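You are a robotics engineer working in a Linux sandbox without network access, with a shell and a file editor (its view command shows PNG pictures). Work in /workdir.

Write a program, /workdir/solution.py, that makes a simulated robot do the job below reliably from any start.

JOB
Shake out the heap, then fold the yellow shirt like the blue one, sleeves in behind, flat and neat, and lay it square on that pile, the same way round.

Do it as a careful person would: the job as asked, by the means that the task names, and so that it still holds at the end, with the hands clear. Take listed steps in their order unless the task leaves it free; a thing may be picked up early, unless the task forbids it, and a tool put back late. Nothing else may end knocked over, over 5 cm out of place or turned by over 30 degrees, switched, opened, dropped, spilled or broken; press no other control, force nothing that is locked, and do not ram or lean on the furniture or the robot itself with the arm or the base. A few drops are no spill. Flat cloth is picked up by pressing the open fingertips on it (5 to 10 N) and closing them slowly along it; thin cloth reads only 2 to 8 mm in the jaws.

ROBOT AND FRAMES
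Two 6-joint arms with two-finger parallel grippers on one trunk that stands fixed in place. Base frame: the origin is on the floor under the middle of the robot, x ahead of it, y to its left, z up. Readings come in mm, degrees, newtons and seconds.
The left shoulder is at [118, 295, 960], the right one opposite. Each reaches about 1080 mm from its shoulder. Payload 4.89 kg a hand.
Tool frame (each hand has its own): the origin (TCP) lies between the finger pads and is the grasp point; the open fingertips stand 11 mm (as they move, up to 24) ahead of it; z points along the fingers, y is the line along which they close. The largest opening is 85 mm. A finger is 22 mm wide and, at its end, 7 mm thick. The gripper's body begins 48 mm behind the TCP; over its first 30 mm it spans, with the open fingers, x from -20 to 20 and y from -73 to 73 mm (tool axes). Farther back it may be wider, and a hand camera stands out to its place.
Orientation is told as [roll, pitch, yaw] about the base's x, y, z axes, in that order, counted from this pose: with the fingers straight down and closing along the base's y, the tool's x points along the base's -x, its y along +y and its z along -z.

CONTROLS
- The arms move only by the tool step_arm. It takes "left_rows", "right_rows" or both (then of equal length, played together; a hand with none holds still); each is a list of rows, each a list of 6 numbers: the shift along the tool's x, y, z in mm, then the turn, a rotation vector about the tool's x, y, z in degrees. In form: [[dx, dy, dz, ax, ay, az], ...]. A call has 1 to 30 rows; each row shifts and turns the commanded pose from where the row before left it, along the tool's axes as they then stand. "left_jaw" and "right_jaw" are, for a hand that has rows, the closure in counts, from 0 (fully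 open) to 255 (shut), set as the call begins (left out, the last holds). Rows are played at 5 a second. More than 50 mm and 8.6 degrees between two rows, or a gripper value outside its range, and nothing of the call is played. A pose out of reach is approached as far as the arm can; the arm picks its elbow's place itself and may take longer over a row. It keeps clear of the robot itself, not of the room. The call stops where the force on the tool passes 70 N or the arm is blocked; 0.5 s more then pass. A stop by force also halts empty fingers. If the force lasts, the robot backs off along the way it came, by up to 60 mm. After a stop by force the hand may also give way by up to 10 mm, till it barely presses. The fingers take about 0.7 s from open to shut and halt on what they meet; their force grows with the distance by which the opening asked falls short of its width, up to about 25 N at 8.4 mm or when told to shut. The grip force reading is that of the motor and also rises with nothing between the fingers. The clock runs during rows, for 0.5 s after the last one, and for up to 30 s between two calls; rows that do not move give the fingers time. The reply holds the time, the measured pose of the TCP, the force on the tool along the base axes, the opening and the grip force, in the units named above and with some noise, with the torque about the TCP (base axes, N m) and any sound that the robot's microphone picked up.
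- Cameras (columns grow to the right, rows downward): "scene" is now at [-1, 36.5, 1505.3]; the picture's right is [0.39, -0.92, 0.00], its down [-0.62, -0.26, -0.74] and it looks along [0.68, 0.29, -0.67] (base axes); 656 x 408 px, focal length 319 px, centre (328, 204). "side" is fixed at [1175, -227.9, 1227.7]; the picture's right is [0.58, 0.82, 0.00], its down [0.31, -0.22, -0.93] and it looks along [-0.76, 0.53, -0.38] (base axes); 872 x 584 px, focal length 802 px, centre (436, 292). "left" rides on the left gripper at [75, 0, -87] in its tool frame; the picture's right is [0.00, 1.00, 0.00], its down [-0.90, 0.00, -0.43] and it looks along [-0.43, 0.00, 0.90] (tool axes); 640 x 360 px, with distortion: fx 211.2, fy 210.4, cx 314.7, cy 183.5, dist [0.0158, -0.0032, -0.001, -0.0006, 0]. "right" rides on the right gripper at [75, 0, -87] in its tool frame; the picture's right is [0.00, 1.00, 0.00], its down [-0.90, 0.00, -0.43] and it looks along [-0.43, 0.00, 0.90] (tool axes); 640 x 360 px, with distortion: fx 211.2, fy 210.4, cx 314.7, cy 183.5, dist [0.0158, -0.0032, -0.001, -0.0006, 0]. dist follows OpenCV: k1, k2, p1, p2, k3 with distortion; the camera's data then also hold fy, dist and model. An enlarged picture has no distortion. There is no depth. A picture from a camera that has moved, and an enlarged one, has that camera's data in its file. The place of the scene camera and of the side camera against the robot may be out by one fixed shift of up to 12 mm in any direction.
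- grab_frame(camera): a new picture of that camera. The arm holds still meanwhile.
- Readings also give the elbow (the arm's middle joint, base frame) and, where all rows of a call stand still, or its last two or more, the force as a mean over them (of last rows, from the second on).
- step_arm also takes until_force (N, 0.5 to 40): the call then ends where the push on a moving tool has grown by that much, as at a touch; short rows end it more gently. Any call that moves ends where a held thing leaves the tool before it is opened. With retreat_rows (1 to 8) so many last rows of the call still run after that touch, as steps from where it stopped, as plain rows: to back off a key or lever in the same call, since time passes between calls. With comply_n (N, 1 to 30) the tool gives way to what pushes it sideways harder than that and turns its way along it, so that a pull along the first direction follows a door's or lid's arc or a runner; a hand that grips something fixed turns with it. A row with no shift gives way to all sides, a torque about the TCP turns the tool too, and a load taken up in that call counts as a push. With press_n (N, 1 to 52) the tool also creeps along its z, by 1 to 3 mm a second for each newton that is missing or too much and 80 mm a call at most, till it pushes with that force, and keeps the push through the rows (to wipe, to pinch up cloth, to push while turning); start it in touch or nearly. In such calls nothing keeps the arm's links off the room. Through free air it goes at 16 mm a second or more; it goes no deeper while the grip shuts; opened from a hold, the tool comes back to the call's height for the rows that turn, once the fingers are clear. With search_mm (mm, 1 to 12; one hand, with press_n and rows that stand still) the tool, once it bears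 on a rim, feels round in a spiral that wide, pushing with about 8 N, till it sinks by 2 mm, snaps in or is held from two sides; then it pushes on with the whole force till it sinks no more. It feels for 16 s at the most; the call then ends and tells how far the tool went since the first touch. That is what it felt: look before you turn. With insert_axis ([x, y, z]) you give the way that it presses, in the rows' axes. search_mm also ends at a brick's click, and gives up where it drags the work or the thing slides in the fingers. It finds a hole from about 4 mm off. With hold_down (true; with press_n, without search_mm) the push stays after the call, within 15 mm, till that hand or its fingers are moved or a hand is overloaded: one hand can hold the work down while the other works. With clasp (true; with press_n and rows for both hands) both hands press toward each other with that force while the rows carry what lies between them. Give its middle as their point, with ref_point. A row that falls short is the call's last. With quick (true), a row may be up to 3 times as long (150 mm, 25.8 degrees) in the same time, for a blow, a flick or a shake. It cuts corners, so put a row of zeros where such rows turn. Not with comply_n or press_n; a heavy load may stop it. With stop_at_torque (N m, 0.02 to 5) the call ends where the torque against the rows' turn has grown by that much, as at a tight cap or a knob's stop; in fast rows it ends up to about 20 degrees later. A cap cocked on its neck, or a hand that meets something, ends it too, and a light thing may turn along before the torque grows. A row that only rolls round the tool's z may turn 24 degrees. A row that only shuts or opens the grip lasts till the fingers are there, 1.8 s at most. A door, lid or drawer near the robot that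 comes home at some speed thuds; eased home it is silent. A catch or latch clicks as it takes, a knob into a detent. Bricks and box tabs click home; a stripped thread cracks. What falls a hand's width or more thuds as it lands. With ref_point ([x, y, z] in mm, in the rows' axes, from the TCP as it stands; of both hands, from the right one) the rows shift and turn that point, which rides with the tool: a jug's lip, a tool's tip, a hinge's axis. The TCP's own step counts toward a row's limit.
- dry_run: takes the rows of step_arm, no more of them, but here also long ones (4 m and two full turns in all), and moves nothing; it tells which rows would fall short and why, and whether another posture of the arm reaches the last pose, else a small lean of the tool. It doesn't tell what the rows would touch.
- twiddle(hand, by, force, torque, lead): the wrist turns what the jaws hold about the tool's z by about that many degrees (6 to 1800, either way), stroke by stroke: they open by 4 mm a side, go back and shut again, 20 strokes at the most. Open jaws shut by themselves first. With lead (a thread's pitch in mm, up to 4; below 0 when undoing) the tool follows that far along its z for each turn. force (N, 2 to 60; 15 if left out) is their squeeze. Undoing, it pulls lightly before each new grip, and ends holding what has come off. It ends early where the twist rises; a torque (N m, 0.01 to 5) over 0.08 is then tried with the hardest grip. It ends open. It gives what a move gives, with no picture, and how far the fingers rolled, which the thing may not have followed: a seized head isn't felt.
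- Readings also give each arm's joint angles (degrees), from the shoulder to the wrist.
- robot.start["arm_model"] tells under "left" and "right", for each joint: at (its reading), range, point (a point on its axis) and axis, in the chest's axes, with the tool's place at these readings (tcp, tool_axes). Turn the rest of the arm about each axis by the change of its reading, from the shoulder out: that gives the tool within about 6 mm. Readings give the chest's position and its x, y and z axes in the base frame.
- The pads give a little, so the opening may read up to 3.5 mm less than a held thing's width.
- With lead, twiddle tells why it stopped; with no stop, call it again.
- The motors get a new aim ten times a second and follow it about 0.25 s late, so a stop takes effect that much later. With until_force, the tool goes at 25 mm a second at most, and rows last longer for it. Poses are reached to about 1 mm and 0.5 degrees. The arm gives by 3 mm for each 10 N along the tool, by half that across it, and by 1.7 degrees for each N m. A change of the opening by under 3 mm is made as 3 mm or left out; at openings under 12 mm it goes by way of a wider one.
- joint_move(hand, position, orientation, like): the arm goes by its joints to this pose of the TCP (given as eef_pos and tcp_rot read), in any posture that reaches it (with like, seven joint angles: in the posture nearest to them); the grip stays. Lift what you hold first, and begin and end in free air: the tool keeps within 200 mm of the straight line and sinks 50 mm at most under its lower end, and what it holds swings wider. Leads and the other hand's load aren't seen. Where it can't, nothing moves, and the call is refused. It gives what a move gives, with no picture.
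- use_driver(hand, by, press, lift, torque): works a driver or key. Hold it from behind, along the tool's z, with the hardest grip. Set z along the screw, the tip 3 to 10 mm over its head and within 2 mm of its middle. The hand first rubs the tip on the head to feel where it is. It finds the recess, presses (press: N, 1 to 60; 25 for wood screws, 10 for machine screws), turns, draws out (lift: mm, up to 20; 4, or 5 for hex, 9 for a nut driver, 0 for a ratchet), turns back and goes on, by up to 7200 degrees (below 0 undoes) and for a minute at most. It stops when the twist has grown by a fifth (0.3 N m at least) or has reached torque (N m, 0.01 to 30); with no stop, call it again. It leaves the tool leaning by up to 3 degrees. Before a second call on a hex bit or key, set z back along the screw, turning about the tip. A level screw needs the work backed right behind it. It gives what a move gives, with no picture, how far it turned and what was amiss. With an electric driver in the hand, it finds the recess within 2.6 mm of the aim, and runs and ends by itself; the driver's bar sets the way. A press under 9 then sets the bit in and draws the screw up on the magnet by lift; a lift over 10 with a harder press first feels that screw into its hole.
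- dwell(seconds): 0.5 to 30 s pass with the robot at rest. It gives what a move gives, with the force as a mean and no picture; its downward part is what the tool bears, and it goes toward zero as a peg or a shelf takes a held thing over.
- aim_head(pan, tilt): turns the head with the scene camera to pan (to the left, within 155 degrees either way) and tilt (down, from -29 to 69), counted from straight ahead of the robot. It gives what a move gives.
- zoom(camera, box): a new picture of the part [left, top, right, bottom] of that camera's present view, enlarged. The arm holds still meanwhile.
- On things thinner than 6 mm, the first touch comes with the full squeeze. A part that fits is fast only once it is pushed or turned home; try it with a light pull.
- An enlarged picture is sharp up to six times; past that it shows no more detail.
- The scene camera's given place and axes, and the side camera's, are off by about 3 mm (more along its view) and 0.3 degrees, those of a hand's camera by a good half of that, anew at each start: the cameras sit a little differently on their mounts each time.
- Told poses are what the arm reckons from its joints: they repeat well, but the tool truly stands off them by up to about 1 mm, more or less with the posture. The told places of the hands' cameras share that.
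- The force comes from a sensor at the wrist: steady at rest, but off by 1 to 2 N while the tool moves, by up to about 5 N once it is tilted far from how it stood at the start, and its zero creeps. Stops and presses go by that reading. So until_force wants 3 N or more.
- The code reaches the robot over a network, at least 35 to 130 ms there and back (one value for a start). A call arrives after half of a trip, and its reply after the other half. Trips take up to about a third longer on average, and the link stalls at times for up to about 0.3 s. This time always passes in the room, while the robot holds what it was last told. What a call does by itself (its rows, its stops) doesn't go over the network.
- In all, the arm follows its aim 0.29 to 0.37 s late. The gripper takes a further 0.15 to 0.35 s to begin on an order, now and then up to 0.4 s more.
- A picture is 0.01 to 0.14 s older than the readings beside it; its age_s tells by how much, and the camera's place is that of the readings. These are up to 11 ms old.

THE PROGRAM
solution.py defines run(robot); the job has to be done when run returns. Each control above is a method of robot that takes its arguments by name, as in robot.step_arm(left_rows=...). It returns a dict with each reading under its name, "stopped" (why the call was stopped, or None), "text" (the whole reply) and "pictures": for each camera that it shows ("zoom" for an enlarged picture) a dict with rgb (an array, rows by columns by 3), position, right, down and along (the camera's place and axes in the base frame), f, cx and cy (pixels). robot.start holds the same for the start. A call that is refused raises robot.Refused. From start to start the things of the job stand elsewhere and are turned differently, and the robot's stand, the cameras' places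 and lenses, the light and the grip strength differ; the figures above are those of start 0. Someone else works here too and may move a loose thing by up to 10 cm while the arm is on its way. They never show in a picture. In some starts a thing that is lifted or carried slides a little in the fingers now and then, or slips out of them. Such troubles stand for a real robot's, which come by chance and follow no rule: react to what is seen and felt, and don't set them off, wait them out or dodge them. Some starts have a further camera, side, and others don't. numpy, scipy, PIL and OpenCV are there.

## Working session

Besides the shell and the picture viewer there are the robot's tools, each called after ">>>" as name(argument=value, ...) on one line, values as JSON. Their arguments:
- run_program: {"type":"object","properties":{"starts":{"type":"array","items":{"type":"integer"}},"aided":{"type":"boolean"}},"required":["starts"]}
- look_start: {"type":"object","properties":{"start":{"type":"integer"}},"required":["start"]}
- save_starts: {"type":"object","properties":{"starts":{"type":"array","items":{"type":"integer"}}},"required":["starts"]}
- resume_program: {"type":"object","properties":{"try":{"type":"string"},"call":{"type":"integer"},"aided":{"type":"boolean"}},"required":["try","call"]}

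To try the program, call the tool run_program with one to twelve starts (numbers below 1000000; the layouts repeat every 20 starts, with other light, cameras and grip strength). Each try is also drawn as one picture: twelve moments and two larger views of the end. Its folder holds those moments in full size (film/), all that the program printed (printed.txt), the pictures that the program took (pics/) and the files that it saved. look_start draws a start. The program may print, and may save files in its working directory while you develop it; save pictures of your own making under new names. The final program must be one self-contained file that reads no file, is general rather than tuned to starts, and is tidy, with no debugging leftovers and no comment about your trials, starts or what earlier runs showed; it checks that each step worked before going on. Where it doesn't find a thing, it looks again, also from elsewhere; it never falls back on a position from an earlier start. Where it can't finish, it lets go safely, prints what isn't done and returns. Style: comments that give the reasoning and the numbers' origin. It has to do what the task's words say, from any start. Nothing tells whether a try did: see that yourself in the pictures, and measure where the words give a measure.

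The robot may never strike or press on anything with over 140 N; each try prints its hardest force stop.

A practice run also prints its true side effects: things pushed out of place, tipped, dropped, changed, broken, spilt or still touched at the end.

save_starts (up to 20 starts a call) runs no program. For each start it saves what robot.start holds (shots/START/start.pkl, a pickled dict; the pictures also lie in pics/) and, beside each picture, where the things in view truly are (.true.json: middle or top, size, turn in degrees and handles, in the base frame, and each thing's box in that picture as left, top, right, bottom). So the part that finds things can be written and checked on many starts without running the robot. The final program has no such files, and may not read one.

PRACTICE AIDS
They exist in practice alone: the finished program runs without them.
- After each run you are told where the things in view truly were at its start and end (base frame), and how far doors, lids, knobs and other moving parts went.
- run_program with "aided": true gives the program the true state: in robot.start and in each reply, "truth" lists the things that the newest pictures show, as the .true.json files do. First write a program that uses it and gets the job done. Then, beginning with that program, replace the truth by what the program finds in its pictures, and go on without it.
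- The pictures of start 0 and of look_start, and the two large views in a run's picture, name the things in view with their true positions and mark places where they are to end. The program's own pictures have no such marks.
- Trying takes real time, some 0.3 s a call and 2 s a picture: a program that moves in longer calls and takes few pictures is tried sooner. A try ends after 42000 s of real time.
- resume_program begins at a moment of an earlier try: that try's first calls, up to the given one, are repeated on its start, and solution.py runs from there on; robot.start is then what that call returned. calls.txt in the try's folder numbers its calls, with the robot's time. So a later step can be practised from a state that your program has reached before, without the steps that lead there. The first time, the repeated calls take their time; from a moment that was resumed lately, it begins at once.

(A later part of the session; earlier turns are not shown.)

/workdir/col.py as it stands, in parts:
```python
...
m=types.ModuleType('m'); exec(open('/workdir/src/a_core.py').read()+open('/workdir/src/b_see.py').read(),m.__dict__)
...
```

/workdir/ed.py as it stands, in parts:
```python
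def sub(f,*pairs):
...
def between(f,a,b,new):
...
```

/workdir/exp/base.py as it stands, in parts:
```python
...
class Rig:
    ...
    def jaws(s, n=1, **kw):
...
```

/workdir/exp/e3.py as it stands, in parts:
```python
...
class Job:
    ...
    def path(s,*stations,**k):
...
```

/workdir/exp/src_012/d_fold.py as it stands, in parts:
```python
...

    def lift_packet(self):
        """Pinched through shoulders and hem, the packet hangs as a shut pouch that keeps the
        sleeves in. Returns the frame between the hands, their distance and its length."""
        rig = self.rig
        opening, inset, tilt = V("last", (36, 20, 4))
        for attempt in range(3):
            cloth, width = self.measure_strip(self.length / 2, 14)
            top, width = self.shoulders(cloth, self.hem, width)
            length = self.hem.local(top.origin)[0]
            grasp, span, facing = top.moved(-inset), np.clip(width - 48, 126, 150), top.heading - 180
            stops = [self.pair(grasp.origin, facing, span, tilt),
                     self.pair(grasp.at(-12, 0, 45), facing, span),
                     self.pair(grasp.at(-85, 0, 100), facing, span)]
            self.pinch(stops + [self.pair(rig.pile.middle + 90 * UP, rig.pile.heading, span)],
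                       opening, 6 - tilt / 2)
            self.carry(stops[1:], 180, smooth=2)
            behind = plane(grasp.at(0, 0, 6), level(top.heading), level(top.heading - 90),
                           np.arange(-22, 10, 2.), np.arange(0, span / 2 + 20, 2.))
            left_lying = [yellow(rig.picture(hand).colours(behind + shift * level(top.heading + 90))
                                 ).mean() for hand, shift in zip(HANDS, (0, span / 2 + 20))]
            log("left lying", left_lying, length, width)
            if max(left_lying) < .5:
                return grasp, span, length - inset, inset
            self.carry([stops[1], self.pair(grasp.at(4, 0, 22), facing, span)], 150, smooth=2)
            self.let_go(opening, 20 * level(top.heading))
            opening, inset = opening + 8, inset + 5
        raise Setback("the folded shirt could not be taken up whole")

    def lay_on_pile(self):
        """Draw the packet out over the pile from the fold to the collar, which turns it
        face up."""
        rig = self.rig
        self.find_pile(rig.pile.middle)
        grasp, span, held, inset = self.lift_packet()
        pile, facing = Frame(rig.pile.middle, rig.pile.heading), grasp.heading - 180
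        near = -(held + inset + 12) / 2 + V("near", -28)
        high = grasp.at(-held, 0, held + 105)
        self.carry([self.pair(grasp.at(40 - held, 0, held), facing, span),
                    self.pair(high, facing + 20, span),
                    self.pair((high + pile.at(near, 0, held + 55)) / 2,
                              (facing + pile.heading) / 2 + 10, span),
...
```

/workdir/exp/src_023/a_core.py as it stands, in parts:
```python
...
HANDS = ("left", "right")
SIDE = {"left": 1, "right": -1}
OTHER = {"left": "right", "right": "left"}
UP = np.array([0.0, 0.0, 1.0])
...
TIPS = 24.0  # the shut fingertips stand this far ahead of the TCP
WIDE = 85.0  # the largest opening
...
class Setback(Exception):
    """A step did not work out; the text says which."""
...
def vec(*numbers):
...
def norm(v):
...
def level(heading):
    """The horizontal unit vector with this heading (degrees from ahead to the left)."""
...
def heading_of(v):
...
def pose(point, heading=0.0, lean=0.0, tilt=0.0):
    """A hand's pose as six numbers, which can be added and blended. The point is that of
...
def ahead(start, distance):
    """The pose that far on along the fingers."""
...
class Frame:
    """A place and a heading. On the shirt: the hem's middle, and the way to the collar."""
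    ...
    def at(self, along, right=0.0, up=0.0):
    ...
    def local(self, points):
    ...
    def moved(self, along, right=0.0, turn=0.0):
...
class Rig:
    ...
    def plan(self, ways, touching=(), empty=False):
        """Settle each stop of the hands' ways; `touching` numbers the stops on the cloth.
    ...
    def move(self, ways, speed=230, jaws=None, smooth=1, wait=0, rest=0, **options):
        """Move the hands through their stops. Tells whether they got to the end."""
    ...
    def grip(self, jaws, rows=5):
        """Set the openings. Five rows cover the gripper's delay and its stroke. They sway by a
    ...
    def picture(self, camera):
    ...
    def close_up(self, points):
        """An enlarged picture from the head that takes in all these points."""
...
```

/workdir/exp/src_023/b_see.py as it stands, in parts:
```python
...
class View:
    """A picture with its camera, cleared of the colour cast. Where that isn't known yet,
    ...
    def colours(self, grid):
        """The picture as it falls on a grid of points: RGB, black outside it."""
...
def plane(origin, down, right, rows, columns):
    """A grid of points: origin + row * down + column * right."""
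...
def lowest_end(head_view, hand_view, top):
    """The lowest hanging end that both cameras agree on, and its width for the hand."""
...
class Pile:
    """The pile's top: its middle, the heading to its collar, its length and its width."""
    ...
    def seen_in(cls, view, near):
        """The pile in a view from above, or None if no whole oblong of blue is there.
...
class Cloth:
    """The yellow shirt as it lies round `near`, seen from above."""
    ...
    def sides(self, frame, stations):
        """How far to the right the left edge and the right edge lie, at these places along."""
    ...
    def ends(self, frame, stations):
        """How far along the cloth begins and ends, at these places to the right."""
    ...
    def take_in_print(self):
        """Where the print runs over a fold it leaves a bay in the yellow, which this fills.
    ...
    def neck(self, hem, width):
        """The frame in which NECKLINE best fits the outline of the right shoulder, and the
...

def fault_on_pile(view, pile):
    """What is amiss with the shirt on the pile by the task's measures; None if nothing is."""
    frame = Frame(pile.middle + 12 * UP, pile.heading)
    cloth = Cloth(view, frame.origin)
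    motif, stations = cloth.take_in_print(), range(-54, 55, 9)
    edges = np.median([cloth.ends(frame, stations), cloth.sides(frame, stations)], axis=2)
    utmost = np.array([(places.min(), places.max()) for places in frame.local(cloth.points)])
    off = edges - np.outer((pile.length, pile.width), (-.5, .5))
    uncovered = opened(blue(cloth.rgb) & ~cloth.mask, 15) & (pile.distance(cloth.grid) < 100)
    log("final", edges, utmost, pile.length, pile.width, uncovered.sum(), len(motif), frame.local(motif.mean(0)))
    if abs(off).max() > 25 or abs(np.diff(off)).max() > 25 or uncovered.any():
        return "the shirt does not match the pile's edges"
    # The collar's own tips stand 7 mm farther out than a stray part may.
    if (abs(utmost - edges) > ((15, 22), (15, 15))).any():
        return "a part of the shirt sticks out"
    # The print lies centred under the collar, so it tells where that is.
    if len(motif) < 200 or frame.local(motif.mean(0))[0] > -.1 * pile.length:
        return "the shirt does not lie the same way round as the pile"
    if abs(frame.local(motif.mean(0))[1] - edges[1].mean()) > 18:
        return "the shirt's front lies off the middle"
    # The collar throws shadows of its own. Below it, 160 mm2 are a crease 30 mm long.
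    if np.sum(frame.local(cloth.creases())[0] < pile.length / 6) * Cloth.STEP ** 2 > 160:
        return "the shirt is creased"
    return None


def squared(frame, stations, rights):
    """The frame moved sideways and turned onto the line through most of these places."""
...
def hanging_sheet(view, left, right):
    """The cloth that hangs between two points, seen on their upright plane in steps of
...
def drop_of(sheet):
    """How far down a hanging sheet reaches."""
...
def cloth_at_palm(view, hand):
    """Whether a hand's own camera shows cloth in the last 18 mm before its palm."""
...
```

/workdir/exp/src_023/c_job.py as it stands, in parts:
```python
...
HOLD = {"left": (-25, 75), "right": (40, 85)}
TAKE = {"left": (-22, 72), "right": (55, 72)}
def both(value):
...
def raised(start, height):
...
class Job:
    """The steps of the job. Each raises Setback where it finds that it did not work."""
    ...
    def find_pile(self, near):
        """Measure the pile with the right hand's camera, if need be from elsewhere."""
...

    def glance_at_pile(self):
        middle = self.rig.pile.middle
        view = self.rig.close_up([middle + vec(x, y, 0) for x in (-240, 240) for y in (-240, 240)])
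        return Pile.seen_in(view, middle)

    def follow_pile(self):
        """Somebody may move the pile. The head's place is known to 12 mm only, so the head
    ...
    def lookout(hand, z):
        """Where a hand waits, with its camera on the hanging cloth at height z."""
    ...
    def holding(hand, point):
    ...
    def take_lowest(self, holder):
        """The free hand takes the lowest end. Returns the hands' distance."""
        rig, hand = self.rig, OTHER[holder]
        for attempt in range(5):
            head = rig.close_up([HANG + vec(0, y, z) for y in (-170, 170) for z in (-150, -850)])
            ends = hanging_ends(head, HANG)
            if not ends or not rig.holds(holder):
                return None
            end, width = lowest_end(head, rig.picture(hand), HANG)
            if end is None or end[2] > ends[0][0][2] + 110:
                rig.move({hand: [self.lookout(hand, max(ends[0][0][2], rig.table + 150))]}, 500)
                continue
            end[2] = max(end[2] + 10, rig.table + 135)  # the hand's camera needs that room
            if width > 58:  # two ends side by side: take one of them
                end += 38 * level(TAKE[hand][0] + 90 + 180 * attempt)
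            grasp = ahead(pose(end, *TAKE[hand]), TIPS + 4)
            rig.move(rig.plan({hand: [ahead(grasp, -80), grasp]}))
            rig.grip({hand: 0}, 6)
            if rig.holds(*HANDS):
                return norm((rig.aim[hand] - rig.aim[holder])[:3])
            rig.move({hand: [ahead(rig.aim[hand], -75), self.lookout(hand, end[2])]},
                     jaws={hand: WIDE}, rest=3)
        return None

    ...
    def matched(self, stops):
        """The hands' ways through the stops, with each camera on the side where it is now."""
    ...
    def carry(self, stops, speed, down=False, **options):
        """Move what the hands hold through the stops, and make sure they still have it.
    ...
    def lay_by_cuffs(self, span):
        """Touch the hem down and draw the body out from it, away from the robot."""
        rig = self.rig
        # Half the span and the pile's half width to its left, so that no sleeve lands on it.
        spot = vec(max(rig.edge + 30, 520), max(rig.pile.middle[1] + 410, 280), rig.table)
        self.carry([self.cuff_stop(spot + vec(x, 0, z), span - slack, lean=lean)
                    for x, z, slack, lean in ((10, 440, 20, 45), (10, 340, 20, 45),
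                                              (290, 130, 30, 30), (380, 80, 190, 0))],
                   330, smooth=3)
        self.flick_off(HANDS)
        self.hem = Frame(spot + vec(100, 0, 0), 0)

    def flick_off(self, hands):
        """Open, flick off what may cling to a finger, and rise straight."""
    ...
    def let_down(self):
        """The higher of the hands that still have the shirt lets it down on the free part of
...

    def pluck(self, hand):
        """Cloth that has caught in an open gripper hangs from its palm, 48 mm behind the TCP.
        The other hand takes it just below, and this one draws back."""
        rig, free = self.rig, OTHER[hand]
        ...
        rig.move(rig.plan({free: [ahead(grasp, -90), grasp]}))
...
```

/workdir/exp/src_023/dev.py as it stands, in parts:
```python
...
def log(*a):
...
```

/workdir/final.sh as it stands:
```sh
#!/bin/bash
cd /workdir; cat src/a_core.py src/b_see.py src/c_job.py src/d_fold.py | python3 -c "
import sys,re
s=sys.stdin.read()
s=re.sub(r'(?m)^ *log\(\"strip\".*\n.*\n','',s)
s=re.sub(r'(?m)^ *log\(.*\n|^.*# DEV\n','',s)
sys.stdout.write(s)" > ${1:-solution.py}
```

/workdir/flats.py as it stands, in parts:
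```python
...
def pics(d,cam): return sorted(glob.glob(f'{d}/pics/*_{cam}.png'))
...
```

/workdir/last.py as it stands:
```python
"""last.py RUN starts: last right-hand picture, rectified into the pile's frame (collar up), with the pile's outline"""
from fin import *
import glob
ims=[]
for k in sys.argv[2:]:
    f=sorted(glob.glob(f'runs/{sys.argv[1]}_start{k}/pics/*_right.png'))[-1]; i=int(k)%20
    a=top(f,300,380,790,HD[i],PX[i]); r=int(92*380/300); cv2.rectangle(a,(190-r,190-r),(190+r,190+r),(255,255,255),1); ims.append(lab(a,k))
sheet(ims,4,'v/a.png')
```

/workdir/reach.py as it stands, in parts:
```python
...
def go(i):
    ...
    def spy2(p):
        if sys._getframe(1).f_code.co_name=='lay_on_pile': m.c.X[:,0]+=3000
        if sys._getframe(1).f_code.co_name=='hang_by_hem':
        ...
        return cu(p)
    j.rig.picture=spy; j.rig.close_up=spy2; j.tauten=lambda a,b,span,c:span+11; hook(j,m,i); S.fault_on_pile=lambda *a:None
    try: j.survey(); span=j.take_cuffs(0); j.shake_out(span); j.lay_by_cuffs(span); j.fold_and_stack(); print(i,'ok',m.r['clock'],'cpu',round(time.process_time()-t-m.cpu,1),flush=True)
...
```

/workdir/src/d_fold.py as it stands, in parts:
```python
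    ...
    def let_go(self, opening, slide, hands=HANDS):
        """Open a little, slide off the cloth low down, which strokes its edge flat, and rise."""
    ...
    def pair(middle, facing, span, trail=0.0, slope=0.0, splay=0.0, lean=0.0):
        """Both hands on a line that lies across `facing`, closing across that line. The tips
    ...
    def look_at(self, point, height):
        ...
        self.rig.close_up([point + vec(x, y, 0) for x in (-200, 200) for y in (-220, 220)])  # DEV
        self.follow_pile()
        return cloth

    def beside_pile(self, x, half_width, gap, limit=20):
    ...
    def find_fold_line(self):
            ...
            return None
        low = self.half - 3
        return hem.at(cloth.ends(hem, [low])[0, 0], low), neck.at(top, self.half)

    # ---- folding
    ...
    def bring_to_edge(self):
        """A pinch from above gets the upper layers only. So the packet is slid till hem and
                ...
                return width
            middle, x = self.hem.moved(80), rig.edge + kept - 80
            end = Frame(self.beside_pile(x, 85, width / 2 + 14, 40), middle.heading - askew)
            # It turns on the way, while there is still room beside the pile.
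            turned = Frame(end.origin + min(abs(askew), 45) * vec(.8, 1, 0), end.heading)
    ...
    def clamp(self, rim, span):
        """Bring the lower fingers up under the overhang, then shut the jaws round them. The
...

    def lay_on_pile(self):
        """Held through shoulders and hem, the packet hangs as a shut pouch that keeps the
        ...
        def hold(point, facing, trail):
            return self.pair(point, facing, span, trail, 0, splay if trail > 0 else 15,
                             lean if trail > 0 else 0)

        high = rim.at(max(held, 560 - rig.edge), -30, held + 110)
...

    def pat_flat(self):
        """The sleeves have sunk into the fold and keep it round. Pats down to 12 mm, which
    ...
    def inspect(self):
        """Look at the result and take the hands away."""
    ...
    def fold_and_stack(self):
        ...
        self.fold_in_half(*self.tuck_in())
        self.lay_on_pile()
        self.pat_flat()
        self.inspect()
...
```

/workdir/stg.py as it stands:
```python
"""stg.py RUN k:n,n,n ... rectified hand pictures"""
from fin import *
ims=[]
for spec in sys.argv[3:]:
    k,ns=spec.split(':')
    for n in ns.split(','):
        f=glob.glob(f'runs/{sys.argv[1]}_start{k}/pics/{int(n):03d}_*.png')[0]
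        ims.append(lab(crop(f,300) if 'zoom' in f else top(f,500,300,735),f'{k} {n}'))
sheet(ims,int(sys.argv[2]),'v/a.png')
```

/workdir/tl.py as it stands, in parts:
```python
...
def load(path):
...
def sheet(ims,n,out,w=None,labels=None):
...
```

View /workdir/v/a.png

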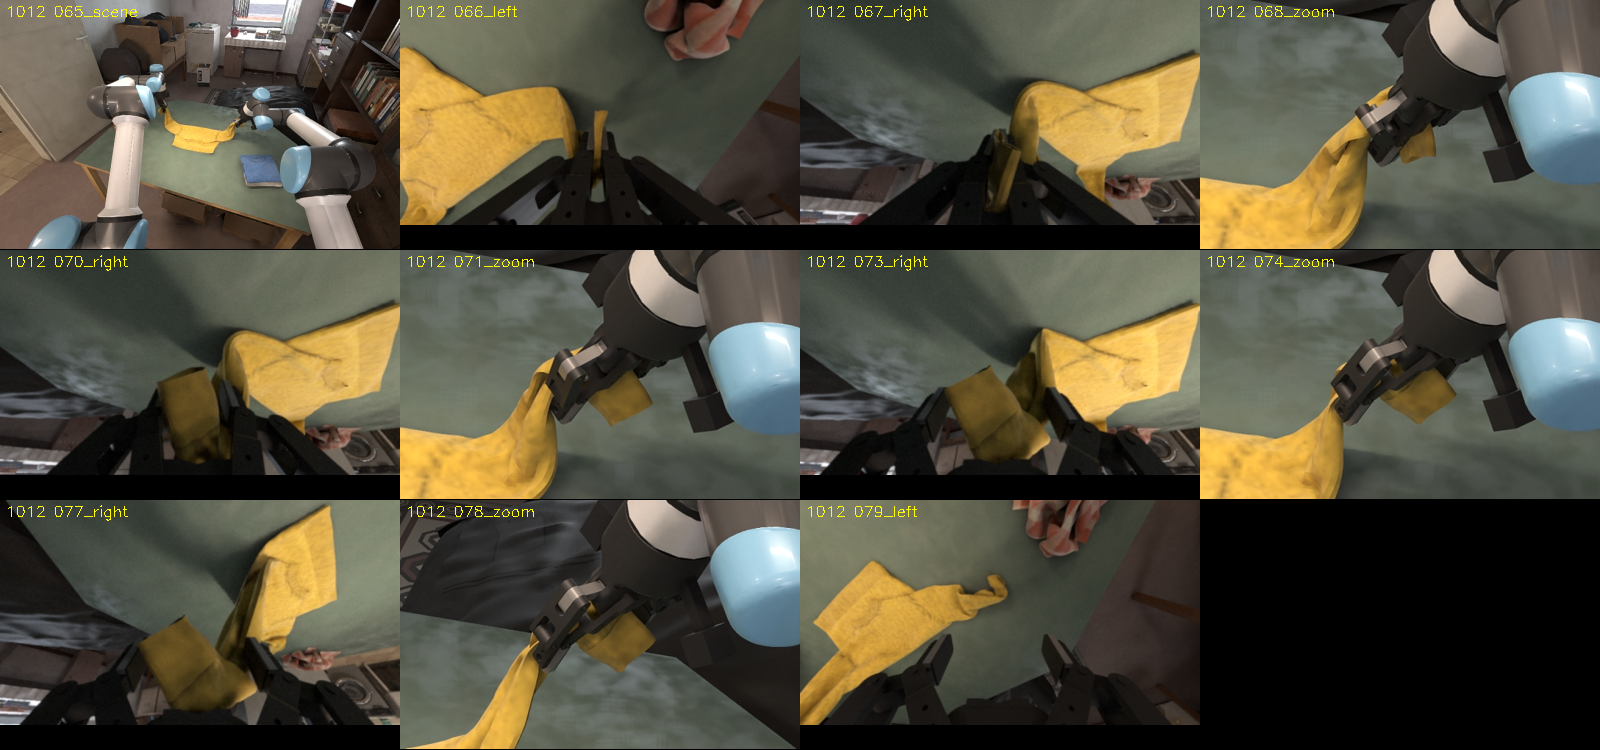

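```bash
cd /workdir; export OMP_NUM_THREADS=1; cat > exp/snag2.py <<'EOF'
def run(robot):
    job = Job(robot); rig = job.rig
    rig.table, rig.edge = 730., 420.
    rig.casts = {k: np.ones(3, np.float32) for k in ("left", "right", "scene")}
    rig.head_view = rig.picture("scene")
    def shot():
        rig.picture("right"); p = rig.aim["right"][:3]
        rig.close_up([p + vec(0, y, z) for y in (-130, 130) for z in (-60, 130)])
    rig.move(rig.plan({h: [pose(rig.aim[h][:3], -105 * SIDE[h])] for h in HANDS}), 330); shot()
    rig.grip(both(WIDE), 3); shot()
    job.flick_off(HANDS); shot(); rig.picture("left")
EOF
./mk.sh 17500 src/a_core.py src/b_see.py src/c_job.py src/d_fold.py exp/snag2.py
```

```text
(no output)
```

>>> resume_program(try="023_start1012", call=50)

```text
start 1012: the program ran to its end; ended at 96 s after 12 calls; force stops 0; side effects: child top is still touched; picture: runs/025_start1012/film.png
truly, at the start (base frame, mm): yellow shirt middle [651.0, 311.0, 753.0], its own corners (two of the hem, then the upper outer ends) [[738.0, 350.0, 732.0], [741.0, 281.0, 733.0], [652.0, 237.0, 743.0], [588.0, 344.0, 735.0]], the middle of its top edge [629.0, 256.0, 732.0], 20% lying open; folded blue shirt middle [661.0, -80.0, 768.0], turned -70.0 degrees; folded white shirt middle [655.0, -75.0, 743.0], turned -73.0 degrees
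truly, at the end (base frame, mm): yellow shirt middle [843.0, 313.0, 779.0], its own corners (two of the hem, then the upper outer ends) [[917.0, 608.0, 731.0], [896.0, 41.0, 937.0], [814.0, 146.0, 783.0], [800.0, 459.0, 734.0]], the middle of its top edge [762.0, 296.0, 736.0], 54% lying open; checked cloth middle [830.0, 777.0, 752.0], its own corners [[797.0, 688.0, 731.0], [913.0, 752.0, 731.0], [928.0, 779.0, 731.0], [692.0, 829.0, 731.0]], 28% lying open; folded blue shirt middle [661.0, -80.0, 768.0], turned -70.0 degrees; folded white shirt middle [655.0, -75.0, 743.0], turned -73.0 degrees
```

```bash
cd /workdir; ./final.sh; cat runs/025_start1012/log.txt | grep step | cut -c1-220; python3 pics.py 025 1012:66:200
```

```text
#2  step 4 {'quick': True} t=89.2 real=43 | l [899, 583, 835] [0, 0, -105] F[-0.1, -0.4, -0.1] w2.9 | r [895, 74, 833] [-15, -12, 108] F[0.1, 0.5, -0.1] w6.4 
#5 grip step 3 {'left_jaw': 0, 'right_jaw': 0} t=91.7 real=93 | l [899, 583, 834] [0, 0, -105] F[-0.2, -0.2, -0.3] w85.1 | r [895, 73, 833] [-15, -12, 108] F[-0.3, 0.8, -0.4] w84.8 
#8 flick_off>grip step 3 {'left_jaw': 0, 'right_jaw': 0} t=93.2 real=123 | l [899, 583, 834] [0, 0, -105] F[-0.1, -0.4, -0.1] w85.1 | r [895, 73, 833] [-15, -12, 108] F[0.1, 0.8, -0.3] w84.8 
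#9 flick_off step 5 {'quick': True} t=95.6 real=167 | l [900, 582, 944] [0, 0, -105] F[-0.2, 0.3, 0.5] w85.1 | r [895, 74, 943] [-15, -12, 108] F[-0.4, 1.3, -1.0] w84.8 
```

View /workdir/v/a.png

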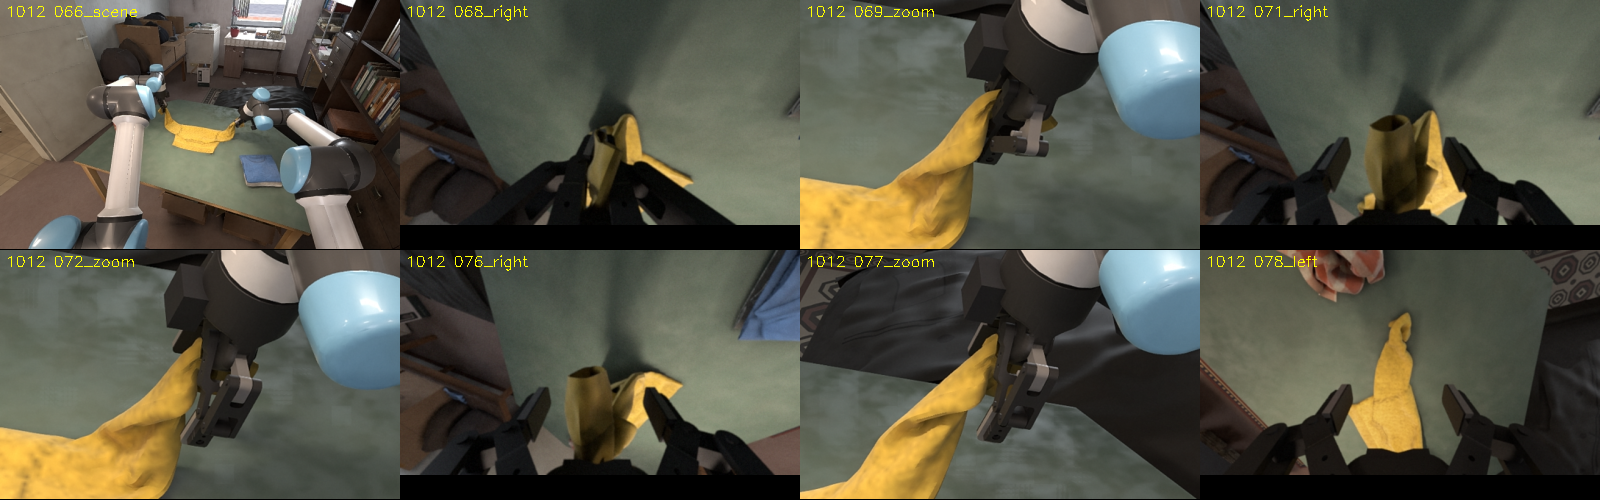

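```bash
cd /workdir; export OMP_NUM_THREADS=1; cat > /tmp/g.py <<'EOF'
import sys; sys.path.insert(0,'/workdir')
from col import *
HANG=m.vec(700,80,1590); ims=[]
for k in (1012,1006,1000,1003,1004,1007,1008,1009,1010,1014,1015,1018):
    F=sorted(glob.glob(f'runs/023_start{k}/pics/*.png')); cs=m.View(load([f for f in F if 'scene' in f][1])).cast; cr=m.View(load([f for f in F if 'right' in f][1])).cast; cl=m.View(load([f for f in F if 'left' in f][1])).cast
    P=[(a,b) for a,b in zip(F,F[1:]) if 'zoom' in a and ('right' in b or 'left' in b) and int(b.split('/')[-1][:3])==int(a.split('/')[-1][:3])+1 and 35<int(a.split('/')[-1][:3])<58]
    for a,b in P:
        h,w=m.View(load(a),cs),m.View(load(b),cr if 'right' in b else cl); e,wd=m.lowest_end(h,w,HANG); print(k,b[-13:],None if e is None else (e.round(),round(wd)),end=' | ')
    print()
    for v,f in((h,a),(w,b)):
        g=m.plane(e,-m.UP,m.level(m.heading_of(e-v.eye)-90),np.linspace(-150,50,200),np.linspace(-70,70,140)); im=np.uint8(np.clip(v.colours(g)[...,::-1]*255,0,255)).copy(); cv2.circle(im,(70,int(150-(max(e[2]+10,865)-e[2]))),4,(0,0,255),1); ims.append(lab(cv2.resize(im,None,fx=1.3,fy=1.3),str(k)))
sheet(ims,8,'v/a.png')
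EOF
python3 /tmp/g.py; grep "take_lowest" runs/021_start214/log.txt | head -12 | cut -c1-170; for k in 209 211 222 225 233 237 239 241 248 252 256; do grep -m1 "shake_out>snap" runs/021_start$k/log.txt | grep -o " w[0-9.]*" | tr '\n' ' '; echo -n ";"; done
```

```text
1012 /040_left.png (array([ 786.,  157., 1257.]), 32) | 1012 050_right.png (array([713., 111., 892.]), 27) | 
1006 /041_left.png (array([ 698.,  126., 1221.]), 36) | 1006 050_right.png (array([714., 134., 875.]), 54) | 
1000 /041_left.png (array([ 752.,  107., 1253.]), 45) | 1000 050_right.png (array([691.,  83., 873.]), 45) | 
1003 /041_left.png (array([ 693.,  115., 1230.]), 44) | 1003 051_right.png (array([647., 108., 872.]), 52) | 
1004 /040_left.png (array([ 682.,  148., 1227.]), 40) | 1004 049_right.png (array([727., 184., 888.]), 46) | 
1007 /040_left.png (array([ 672.,  130., 1220.]), 32) | 1007 049_right.png (array([729., 103., 878.]), 37) | 
1008 /039_left.png (array([ 721.,   73., 1219.]), 39) | 
1009 /041_left.png (array([ 793.,  150., 1256.]), 37) | 1009 051_right.png (array([692.,  96., 884.]), 31) | 
1010 /041_left.png (array([ 695.,  138., 1218.]), 35) | 1010 050_right.png (array([646., 144., 880.]), 39) | 
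1014 /039_left.png (array([ 717.,   61., 1215.]), 42) | 1014 049_right.png (array([682., 136., 864.]), 31) | 
1015 /039_left.png (array([ 731.,  183., 1249.]), 61) | 1015 /046_left.png None | 1015 /049_left.png (array([ 733.,  176., 1239.]), 50) | 1015 058_right.png (array([658., 172., 880.]), 29) | 
1018 /040_left.png (array([ 704.,  155., 1230.]), 46) | 1018 048_right.png (array([709., 117., 875.]), 37) | 
#33 attempt>take_cuffs>take_lowest zoom  {'camera': 'scene'} t=None real=724 
#34 attempt>take_cuffs>take_lowest grab  {'camera': 'left'} t=None real=729 
#35 attempt>take_cuffs>take_lowest step 5 {} t=51.7 real=823 | l [729, 58, 1226] [0, -72, -22] F[-1.7, 1.0, 0.5] w85.1 
#36 attempt>take_cuffs>take_lowest>grip step 6 {'left_jaw': 255} t=54.8 real=991 | l [729, 58, 1226] [0, -72, -22] F[-1.7, 0.8, 0.1] w2.3 
#40 attempt>take_cuffs>take_lowest zoom  {'camera': 'scene'} t=None real=1305 
#41 attempt>take_cuffs>take_lowest grab  {'camera': 'right'} t=None real=1309 
#42 attempt>take_cuffs>take_lowest step 6 {} t=64.0 real=1397 | r [665, 168, 898] [-1, -72, 56] F[-0.5, -0.3, 2.6] w84.7 
#43 attempt>take_cuffs>take_lowest>grip step 6 {'right_jaw': 255} t=67.3 real=1564 | r [666, 168, 897] [-1, -72, 56] F[0.5, -0.2, 3.1] w2.3 
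#65 attempt>take_cuffs>take_lowest zoom  {'camera': 'scene'} t=None real=3727 
#66 attempt>take_cuffs>take_lowest grab  {'camera': 'left'} t=None real=3731 
#67 attempt>take_cuffs>take_lowest step 4 {'quick': True} t=111.8 real=3803 | l [556, 139, 931] [0, -72, -22] F[-1.7, 0.9, 0.1] w85.1 
#68 attempt>take_cuffs>take_lowest zoom  {'camera': 'scene'} t=None real=3807 
 w2.4  w2.4 ; w2.3  w2.3 ; w2.4  w2.4 ; w2.4  w3.1 ; w2.2  w1.5 ; w2.4  w2.4 ; w2.4  w1.9 ; w2.9  w2.9 ; w33.6  w2.4 ; w2.9  w2.5 ; w2.8  w2.5 ;
```

View /workdir/v/a.png

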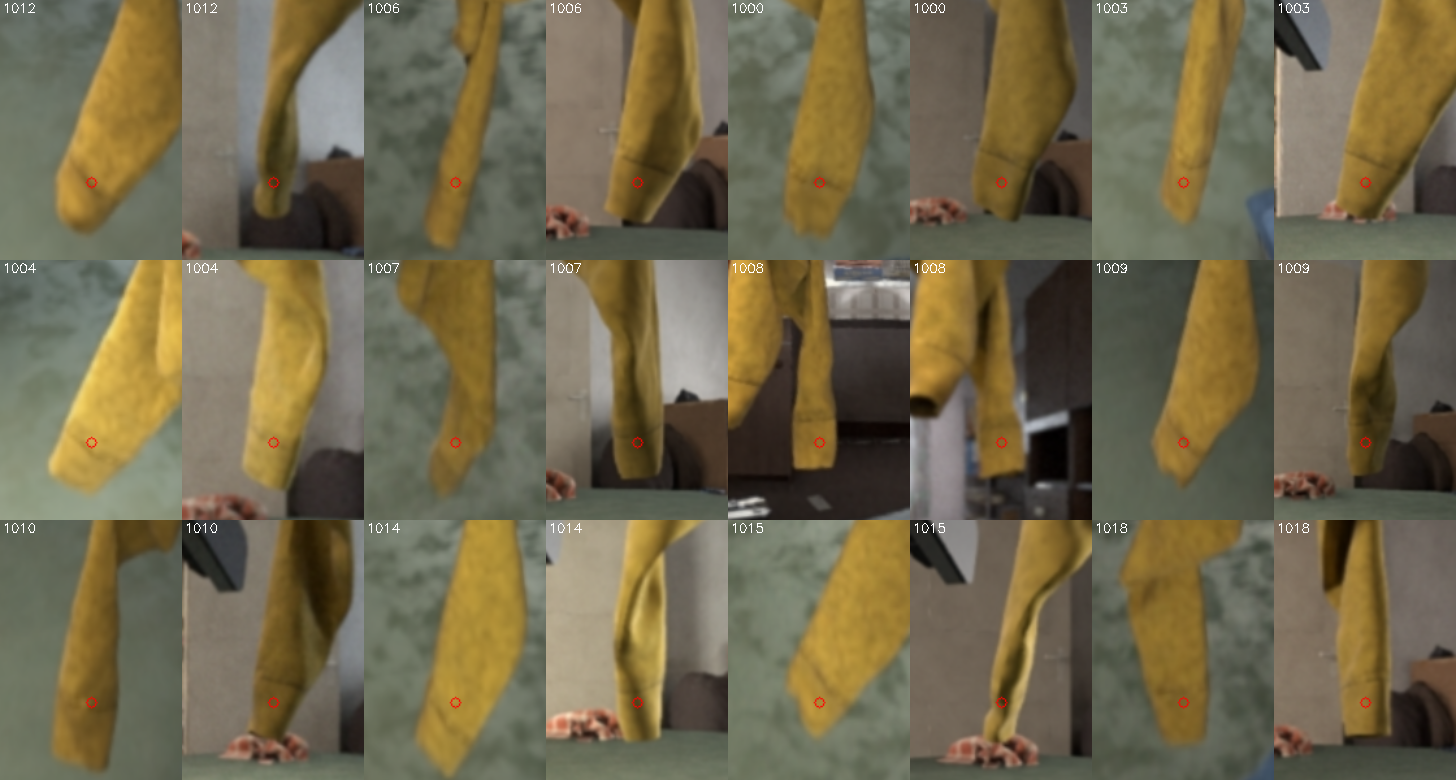

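```bash
cd /workdir; export OMP_NUM_THREADS=1
cat > /tmp/e4.py <<'EOF'
from ed import *
sub('src/c_job.py',("""            grasp = ahead(pose(end, *TAKE[hand]), TIPS + 4)
            rig.move(rig.plan({hand: [ahead(grasp, -80), grasp]}))
""","""            # A cuff is 45 mm wide. Seen edge on, it reaches toward the palm, where it could jam.
            grasp = ahead(pose(end, *TAKE[hand]), np.interp(width, (25, 55), (10, 22)))
            rig.move(rig.plan({hand: [ahead(grasp, -70), grasp]}))
"""),("""        self.flick_off(HANDS)
        self.hem =""","""        self.flick_off(HANDS)
        if self.pluck():
            raise Setback("a cuff caught in the gripper")
        self.hem ="""))
s=open('src/c_job.py').read()
i=s.index("    def pluck(self, hand):")
s=s[:i]+'''    def pluck(self):
        """Cloth that has caught in an open gripper hangs from its palm, 48 mm behind the TCP.
        The other hand takes it just below, and this one draws back. Tells if there was any."""
        rig = self.rig
        for hand, free in OTHER.items():
            if cloth_at_palm(rig.picture(hand), rig.aim[hand]):
                break
        else:
            return False
        top = ahead(pose(HANG - 220 * UP, HOLD[hand][0], 50), TIPS + 48)
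        grasp = ahead(pose(HANG - 400 * UP, *TAKE[free]), TIPS)
        rig.move(rig.plan({hand: [raised(rig.aim[hand], 150), top],
                           free: [rig.aim[free], self.lookout(free, 1100)]}), 400, smooth=7)
        rig.move(rig.plan({free: [ahead(grasp, -90), grasp]}))
        rig.grip({free: 0}, 6)
        rig.move(rig.plan({hand: [self.holding(hand, HANG)]}), 40, until_force=30)
        return True

    def put_down(self):
        """Get the shirt out of both hands and onto the table."""
        for attempt in range(3):
            self.let_down()
            if attempt == 2 or not (self.rig.pile and self.pluck()):
                return

'''
open('src/c_job.py','w').write(s)
sub('src/d_fold.py',("""        low = self.half - 3
        return hem.at(cloth.ends(hem, [low])[0, 0], low), neck.at(top, self.half)
""","""        # The fold comes to lie some 8 mm inside the line of the pinches.
        line = self.half + 4
        return hem.at(cloth.ends(hem, [line])[0, 0], line), neck.at(top - 2, line)
"""),("""            middle, x = self.hem.moved(80), rig.edge + kept - 80
""","""            middle, x = self.hem.moved(80), rig.edge + kept - 80
            askew *= 1.04  # the packet lags a little behind the fingers
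"""),("""        self.follow_pile()
        pile = Frame(rig.pile.middle, rig.pile.heading)
        # 30 mm of it""","""        self.follow_pile()
        pile = Frame(rig.pile.middle, rig.pile.heading)
        # XX mm of it"""),
("""            return self.pair(point, facing, span, trail, 0, splay if trail > 0 else 15,
                             lean if trail > 0 else 0)
""","""            if trail > 0:
                return self.pair(point, facing, span, trail, 0, splay, lean)
            return self.pair(point, facing, span + 8, trail, 0, 15)  # the collar drawn smooth
"""))
between('src/d_fold.py',"        # XX mm of it","    def pat_flat",'''        # 40 mm of it are in the jaws. The fold touches down 14 mm early, to be drawn straight.
        end, near = pile.moved((held - 40) / 2), -held - 14

        def way():
            return [hold(end.at(along, 0, z), end.heading, trail) for along, z, trail in (
                (near - 5, held + 40, 0), (near, held - 4, 0), (near + .45 * held, .72 * held, -15),
                (-18, 48, -30), (0, 22, -30))]

        back = [hold((high + end.at(near, 0, held + 60)) / 2, pile.heading / 2, 0)]
        for _ in range(3):
            self.carry(back + way()[:1], 200, smooth=4)
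            self.carry(way()[1:], 150, smooth=2)
            # While it is still held, a look shows how to lay it better.
            along, right, turn = misplacement(self.view_of_pile(), self.from_head)
            log("misplaced", along, right, turn, held)
            if max(abs(along), abs(right)) < 7 and abs(turn) < 3.5:
                break
            shirt, back = pile.moved(along, right, turn), way()[-2:0:-1]
            end = pile.moved(*shirt.local(end.origin), end.heading - shirt.heading)
        self.let_go(36, 72 * level(pile.heading))  # far enough to stroke the collar down

''')
sub('src/c_job.py',("""    def glance_at_pile(self):
        middle = self.rig.pile.middle
        view = self.rig.close_up([middle + vec(x, y, 0) for x in (-240, 240) for y in (-240, 240)])
        return Pile.seen_in(view, middle)
""","""    def view_of_pile(self):
        middle = self.rig.pile.middle
        return self.rig.close_up([middle + vec(x, y, 0) for x in (-240, 240) for y in (-240, 240)])

    def glance_at_pile(self):
        return Pile.seen_in(self.view_of_pile(), self.rig.pile.middle)
"""))
sub('src/b_see.py',('''def fault_on_pile(''','''def misplacement(view, pile):
    """How far the shirt on the pile lies ahead of its place and to the right of it, and how
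    far it is turned. This goes by its near half, as the hands hide the rest."""
    frame = Frame(pile.middle + 4 * UP, pile.heading)
    cloth = Cloth(view, frame.origin)
    cloth.take_in_print()
    across, along = np.arange(-48, 49, 8.), np.arange(-45, 31, 5.)
    fold = squared(frame.moved(0, 0, 90), across, cloth.ends(frame, -across)[0])
    middle = squared(frame, along, cloth.sides(frame, along).mean(0))
    return (frame.local(fold.origin)[0] + pile.length / 2, frame.local(middle.origin)[1],
            (fold.heading - 90 + middle.heading) / 2 - frame.heading)


def fault_on_pile('''))
EOF
python3 /tmp/e4.py; sed -i 's/S.fault_on_pile=lambda \*a:None/S.fault_on_pile=lambda *a:None; S.misplacement=lambda *a:rs.uniform(-1,1,3)*(18,12,8)/' reach.py; ./mk.sh 17500 src/a_core.py src/b_see.py src/c_job.py src/d_fold.py; timeout 500 python3 reach.py seed=1 | cut -c1-250;  for i in 9; do grep "lay_on_pile\|mispl" /tmp/mock$i.txt | tail -14 | cut -c1-200 | sed 's/F\[[^]]*\]//g'; done; ./final.sh; sed -n 108,122p runs/023_start1009/calls.txt | tr '\n' ';'
```

```text
0 ok 203.2 cpu 1.6
1 ok 203.2 cpu 1.6
3 ok 193.2 cpu 1.4
2 ok 204.2 cpu 1.5
4 ok 193.2 cpu 1.3
5 ok 204.2 cpu 1.5
6 ok 198.4 cpu 1.4
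7 ok 199.2 cpu 1.4
8 ok 202.6 cpu 1.5
9 ok 205.4 cpu 1.5
10 ok 203.2 cpu 1.6
11 ok 203.1 cpu 1.6
12 ok 202.2 cpu 1.7
13 ok 203.2 cpu 1.6
14 ok 204.4 cpu 1.6
15 ok 198.2 cpu 1.4
16 ok 204.2 cpu 1.4
17 ok 203.2 cpu 1.5
18 ok 202.9 cpu 1.5
19 ok 203.2 cpu 1.4
#129 fold_and_stack>lay_on_pile>carry step 10 {} t=175.7 real=2 | l [694, -16, 981] [0, 15, 102]  w4 | r [727, -171, 981] [0, -15, 102]  w4 
#130 fold_and_stack>lay_on_pile>carry step 12 {} t=178.8 real=2 | l [851, 20, 826] [16, 20, 108]  w4 | r [878, -139, 827] [0, -15, 102]  w4 
#131 fold_and_stack>lay_on_pile>view_of_pile zoom  {'camera': 'scene'} t=None real=2 
misplaced -6.81 8.2 -7.64 135.67
#132 fold_and_stack>lay_on_pile>carry step 14 {} t=182.3 real=2 | l [692, -22, 981] [0, 15, 110]  w4 | r [745, -172, 981] [0, -15, 110]  w4 
#133 fold_and_stack>lay_on_pile>carry step 9 {} t=184.8 real=2 | l [846, 38, 823] [33, 23, 124]  w4 | r [890, -120, 827] [0, -15, 110]  w4 
#134 fold_and_stack>lay_on_pile>view_of_pile zoom  {'camera': 'scene'} t=None real=2 
misplaced 2.92 2.5 5.57 135.67
#135 fold_and_stack>lay_on_pile>carry step 10 {} t=187.5 real=2 | l [694, -8, 981] [0, 15, 104]  w4 | r [732, -163, 981] [0, -15, 104]  w4 
#136 fold_and_stack>lay_on_pile>carry step 10 {} t=190.2 real=2 | l [852, 38, 822] [34, 28, 122]  w4 | r [882, -125, 827] [0, -15, 104]  w4 
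#137 fold_and_stack>lay_on_pile>view_of_pile zoom  {'camera': 'scene'} t=None real=2 
misplaced -6.66 10.65 3.85 135.67
#138 fold_and_stack>lay_on_pile>let_go>grip step 2 {'left_jaw': 147, 'right_jaw': 147} t=191.2 real=2 | l [852, 38, 822] [34, 28, 122]  w36.00000000000001 | r [882, -125, 827] [0, -15,
#139 fold_and_stack>lay_on_pile>let_go step 5 {} t=192.8 real=2 | l [932, 62, 875] [47, 47, 142]  w36.00000000000001 | r [961, -108, 886] [-16, -14, 108]  w36.000000000
108 194.6 s zoom;109 196.8 s step_arm;110 196.9 s grab_frame;111 197.0 s zoom;112 200.3 s step_arm;113 202.6 s step_arm;114 204.5 s step_arm;115 206.0 s step_arm;116 207.9 s step_arm;117 214.0 s step_arm;118 216.8 s step_arm;119 219.9 s step_arm;120 220.0 s zoom;121 220.1 s zoom;122 222.8 s step_arm;
```

```bash
cd /workdir; export OMP_NUM_THREADS=1; cat > /tmp/e5.py <<'EOF'
from ed import *
between('src/d_fold.py',"    def lay_on_pile(self):","    def pat_flat",'''    def lift_packet(self):
        """Held through shoulders and hem, the packet hangs as a shut pouch that keeps the
        sleeves in. Returns the hands' distance, and that from the fingertips to the fold."""
        rig = self.rig
        span = np.clip(self.bring_to_edge() - 38, 112, 150)  # outside the collar's 100 mm
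        rim = Frame(vec(rig.edge, self.hem.at(.3 * self.length)[1], rig.table), 0)
        held = self.hem.origin[0] - rig.edge + 3
        self.find_pile(rig.pile.middle)
        steep, splay, lean = self.clamp(rim, span)
        high = rim.at(max(held, 560 - rig.edge), -30, held + 110)
        # The hands part by 8 mm, which draws the collar smooth.
        self.carry([self.pair(point, 0, span + more, trail, 0, splay, lean)
                    for point, more, trail in ((rim.at(18, 0, 50), 0, .8 * steep),
                                               (rim.at(held - 35, 0, held), 4, 15), (high, 8, 5))],
                   200, smooth=4, rest=1)
        view = rig.close_up([high + vec(0, 170, 30), high - vec(0, 170, 330)])
        mask, _ = hanging_sheet(view, rig.aim["left"][:3], rig.aim["right"][:3])
        if drop_of(mask) > 1.55 * held:
            raise Setback("the folded shirt fell open in the air")
        return span + 8, held

    def lay_on_pile(self, span, held):
        """Drawn out over the pile from the fold to the collar, the shirt turns face up. A look
        before letting go shows if it has to be lifted and laid again."""
        rig = self.rig
        self.follow_pile()
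        pile = Frame(rig.pile.middle, rig.pile.heading)
        # 40 mm of it are in the jaws. The fold touches down 14 mm early, to be drawn straight.
        end, near = pile.moved((held - 40) / 2), -held - 14

        def hold(frame, along, z, trail=0):
            return self.pair(frame.at(along, 0, z), frame.heading, span, trail, splay=15)

        high = (rig.aim["left"] + rig.aim["right"])[:3] / 2
        coming = [hold(Frame((high + end.at(near, 0, held + 60)) / 2, end.heading / 2), 0, 0)]
        for attempt in range(3):
            way = [hold(end, *stop) for stop in (
                (near - 5, held + 40), (near, held - 4), (near + .45 * held, .72 * held, -15),
                (-18, 48, -30), (0, 22, -30))]
            self.carry(coming + way[:1], 200, smooth=4)
            self.carry(way[1:], 150, smooth=2)
            along, right, turn = misplacement(self.view_of_pile(), self.from_head)
            log("misplaced", along, right, turn, held)
            if attempt == 2 or (max(abs(along), abs(right)) < 7 and abs(turn) < 3.5):
                break
            shirt, coming = pile.moved(along, right, turn), way[-2:0:-1]
            end = pile.moved(*shirt.local(end.origin), end.heading - shirt.heading)
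        # The rear fingers pass over all that was in the jaws and stroke it down.
        rig.grip(both(36), 2)
        rig.move(rig.plan(self.matched([hold(end, 72, 20), hold(end, 78, 80)])), 150)

''')
sub('src/d_fold.py',("        self.lay_on_pile()\n","        self.lay_on_pile(*self.lift_packet())\n"))
sub('reach.py',("co_name=='lay_on_pile'","co_name=='lift_packet'"))
EOF
python3 /tmp/e5.py; ./mk.sh 17500 src/a_core.py src/b_see.py src/c_job.py src/d_fold.py; timeout 500 python3 reach.py seed=1 | grep -v " ok " | cut -c1-250;  for i in 9 2 18 11; do grep "lay_on_pile\|mispl" /tmp/mock$i.txt | tail -2 | cut -c1-200 | sed 's/F\[[^]]*\]//g'; done
cat > exp/lay.py <<'EOF'
def run(robot):
    job = Job(robot); rig = job.rig
    rig.table, rig.edge = 730., 520.
    rig.jaws = both(0)
    rig.head_view = rig.picture("scene")
    rig.casts["right"] = rig.casts["left"] = rig.casts["scene"]
    rig.pile = Pile(vec(813, -74, 781), 13., 184., 183.)
    job.from_head = job.glance_at_pile()
    log("head", job.from_head.middle, job.from_head.heading, job.from_head.length, job.from_head.width)
    span = norm((rig.aim["left"] - rig.aim["right"])[:3])
    job.lay_on_pile(span + 8, 125.)
    job.view_of_pile()
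    job.pat_flat()
    job.inspect()
EOF
./mk.sh 17500 src/a_core.py src/b_see.py src/c_job.py src/d_fold.py exp/lay.py
```

```text
#138 fold_and_stack>lay_on_pile>grip step 2 {'left_jaw': 147, 'right_jaw': 147} t=190.9 real=2 | l [852, 38, 822] [34, 28, 122]  w36.00000000000001 | r [882, -125, 827] [0, -15, 104] F
#139 fold_and_stack>lay_on_pile step 8 {} t=193.2 real=2 | l [919, 51, 884] [0, 21, 104]  w36.00000000000001 | r [952, -108, 884] [-16, -14, 108]  w36.00000000000001 
#138 fold_and_stack>lay_on_pile>grip step 2 {'left_jaw': 147, 'right_jaw': 147} t=190.2 real=2 | l [834, 56, 822] [33, 23, 115]  w36.00000000000001 | r [859, -115, 822] [19, -37, 89] F
#139 fold_and_stack>lay_on_pile step 9 {} t=192.7 real=2 | l [900, 64, 885] [0, 15, 101]  w36.00000000000001 | r [924, -94, 884] [-16, -14, 105]  w36.00000000000001 
#138 fold_and_stack>lay_on_pile>grip step 2 {'left_jaw': 147, 'right_jaw': 147} t=188.6 real=2 | l [858, 5, 828] [0, -9, 61]  w36.00000000000001 | r [794, -131, 824] [31, -13, 53] F[0.
#139 fold_and_stack>lay_on_pile step 9 {} t=191.1 real=2 | l [921, -19, 882] [-31, 13, 53]  w36.00000000000001 | r [852, -164, 885] [0, -15, 61]  w36.00000000000001 
#138 fold_and_stack>lay_on_pile>grip step 2 {'left_jaw': 147, 'right_jaw': 147} t=189.1 real=2 | l [615, -100, 824] [31, 13, 77]  w36.00000000000001 | r [557, -250, 824] [31, -13, 62] 
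#139 fold_and_stack>lay_on_pile step 6 {} t=190.9 real=2 | l [677, -123, 885] [0, 15, 69]  w36.00000000000001 | r [620, -274, 885] [0, -15, 69]  w36.00000000000001 
```

>>> resume_program(try="023_start1009", call=119)

```text
start 1009: the program ran to its end; ended at 259 s after 25 calls; force stops 0; side effects: none; picture: runs/026_start1009/film.png
truly, at the start (base frame, mm): yellow shirt middle [751.0, 361.0, 753.0], its own corners (two of the hem, then the upper outer ends) [[838.0, 400.0, 732.0], [841.0, 331.0, 733.0], [752.0, 287.0, 743.0], [688.0, 394.0, 735.0]], the middle of its top edge [729.0, 306.0, 732.0], 20% lying open; folded blue shirt middle [813.0, -74.0, 768.0], turned -77.0 degrees; folded white shirt middle [806.0, -68.0, 743.0], turned -80.0 degrees
truly, at the end (base frame, mm): yellow shirt middle [786.0, -71.0, 794.0], its own corners (two of the hem, then the upper outer ends) [[738.0, -35.0, 790.0], [721.0, 6.0, 787.0], [862.0, -90.0, 787.0], [858.0, -9.0, 791.0]], the middle of its top edge [894.0, -83.0, 785.0], 23% lying open; china cabinet right door middle [401.0, -608.0, 1127.0], turned to 0.0 degrees (shut 0.0, open 100.0)
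truly, parts that move: china cabinet right door turns from 0 (shut) to 100 (open) degrees: 0 at the start, 0 to 0 on the way, 0 at the end
~~~~~~~^^
  File "solution.py", line 1626, in inspect
    raise Setback(fault)
<run_path>.Setback: the shirt is creased
```

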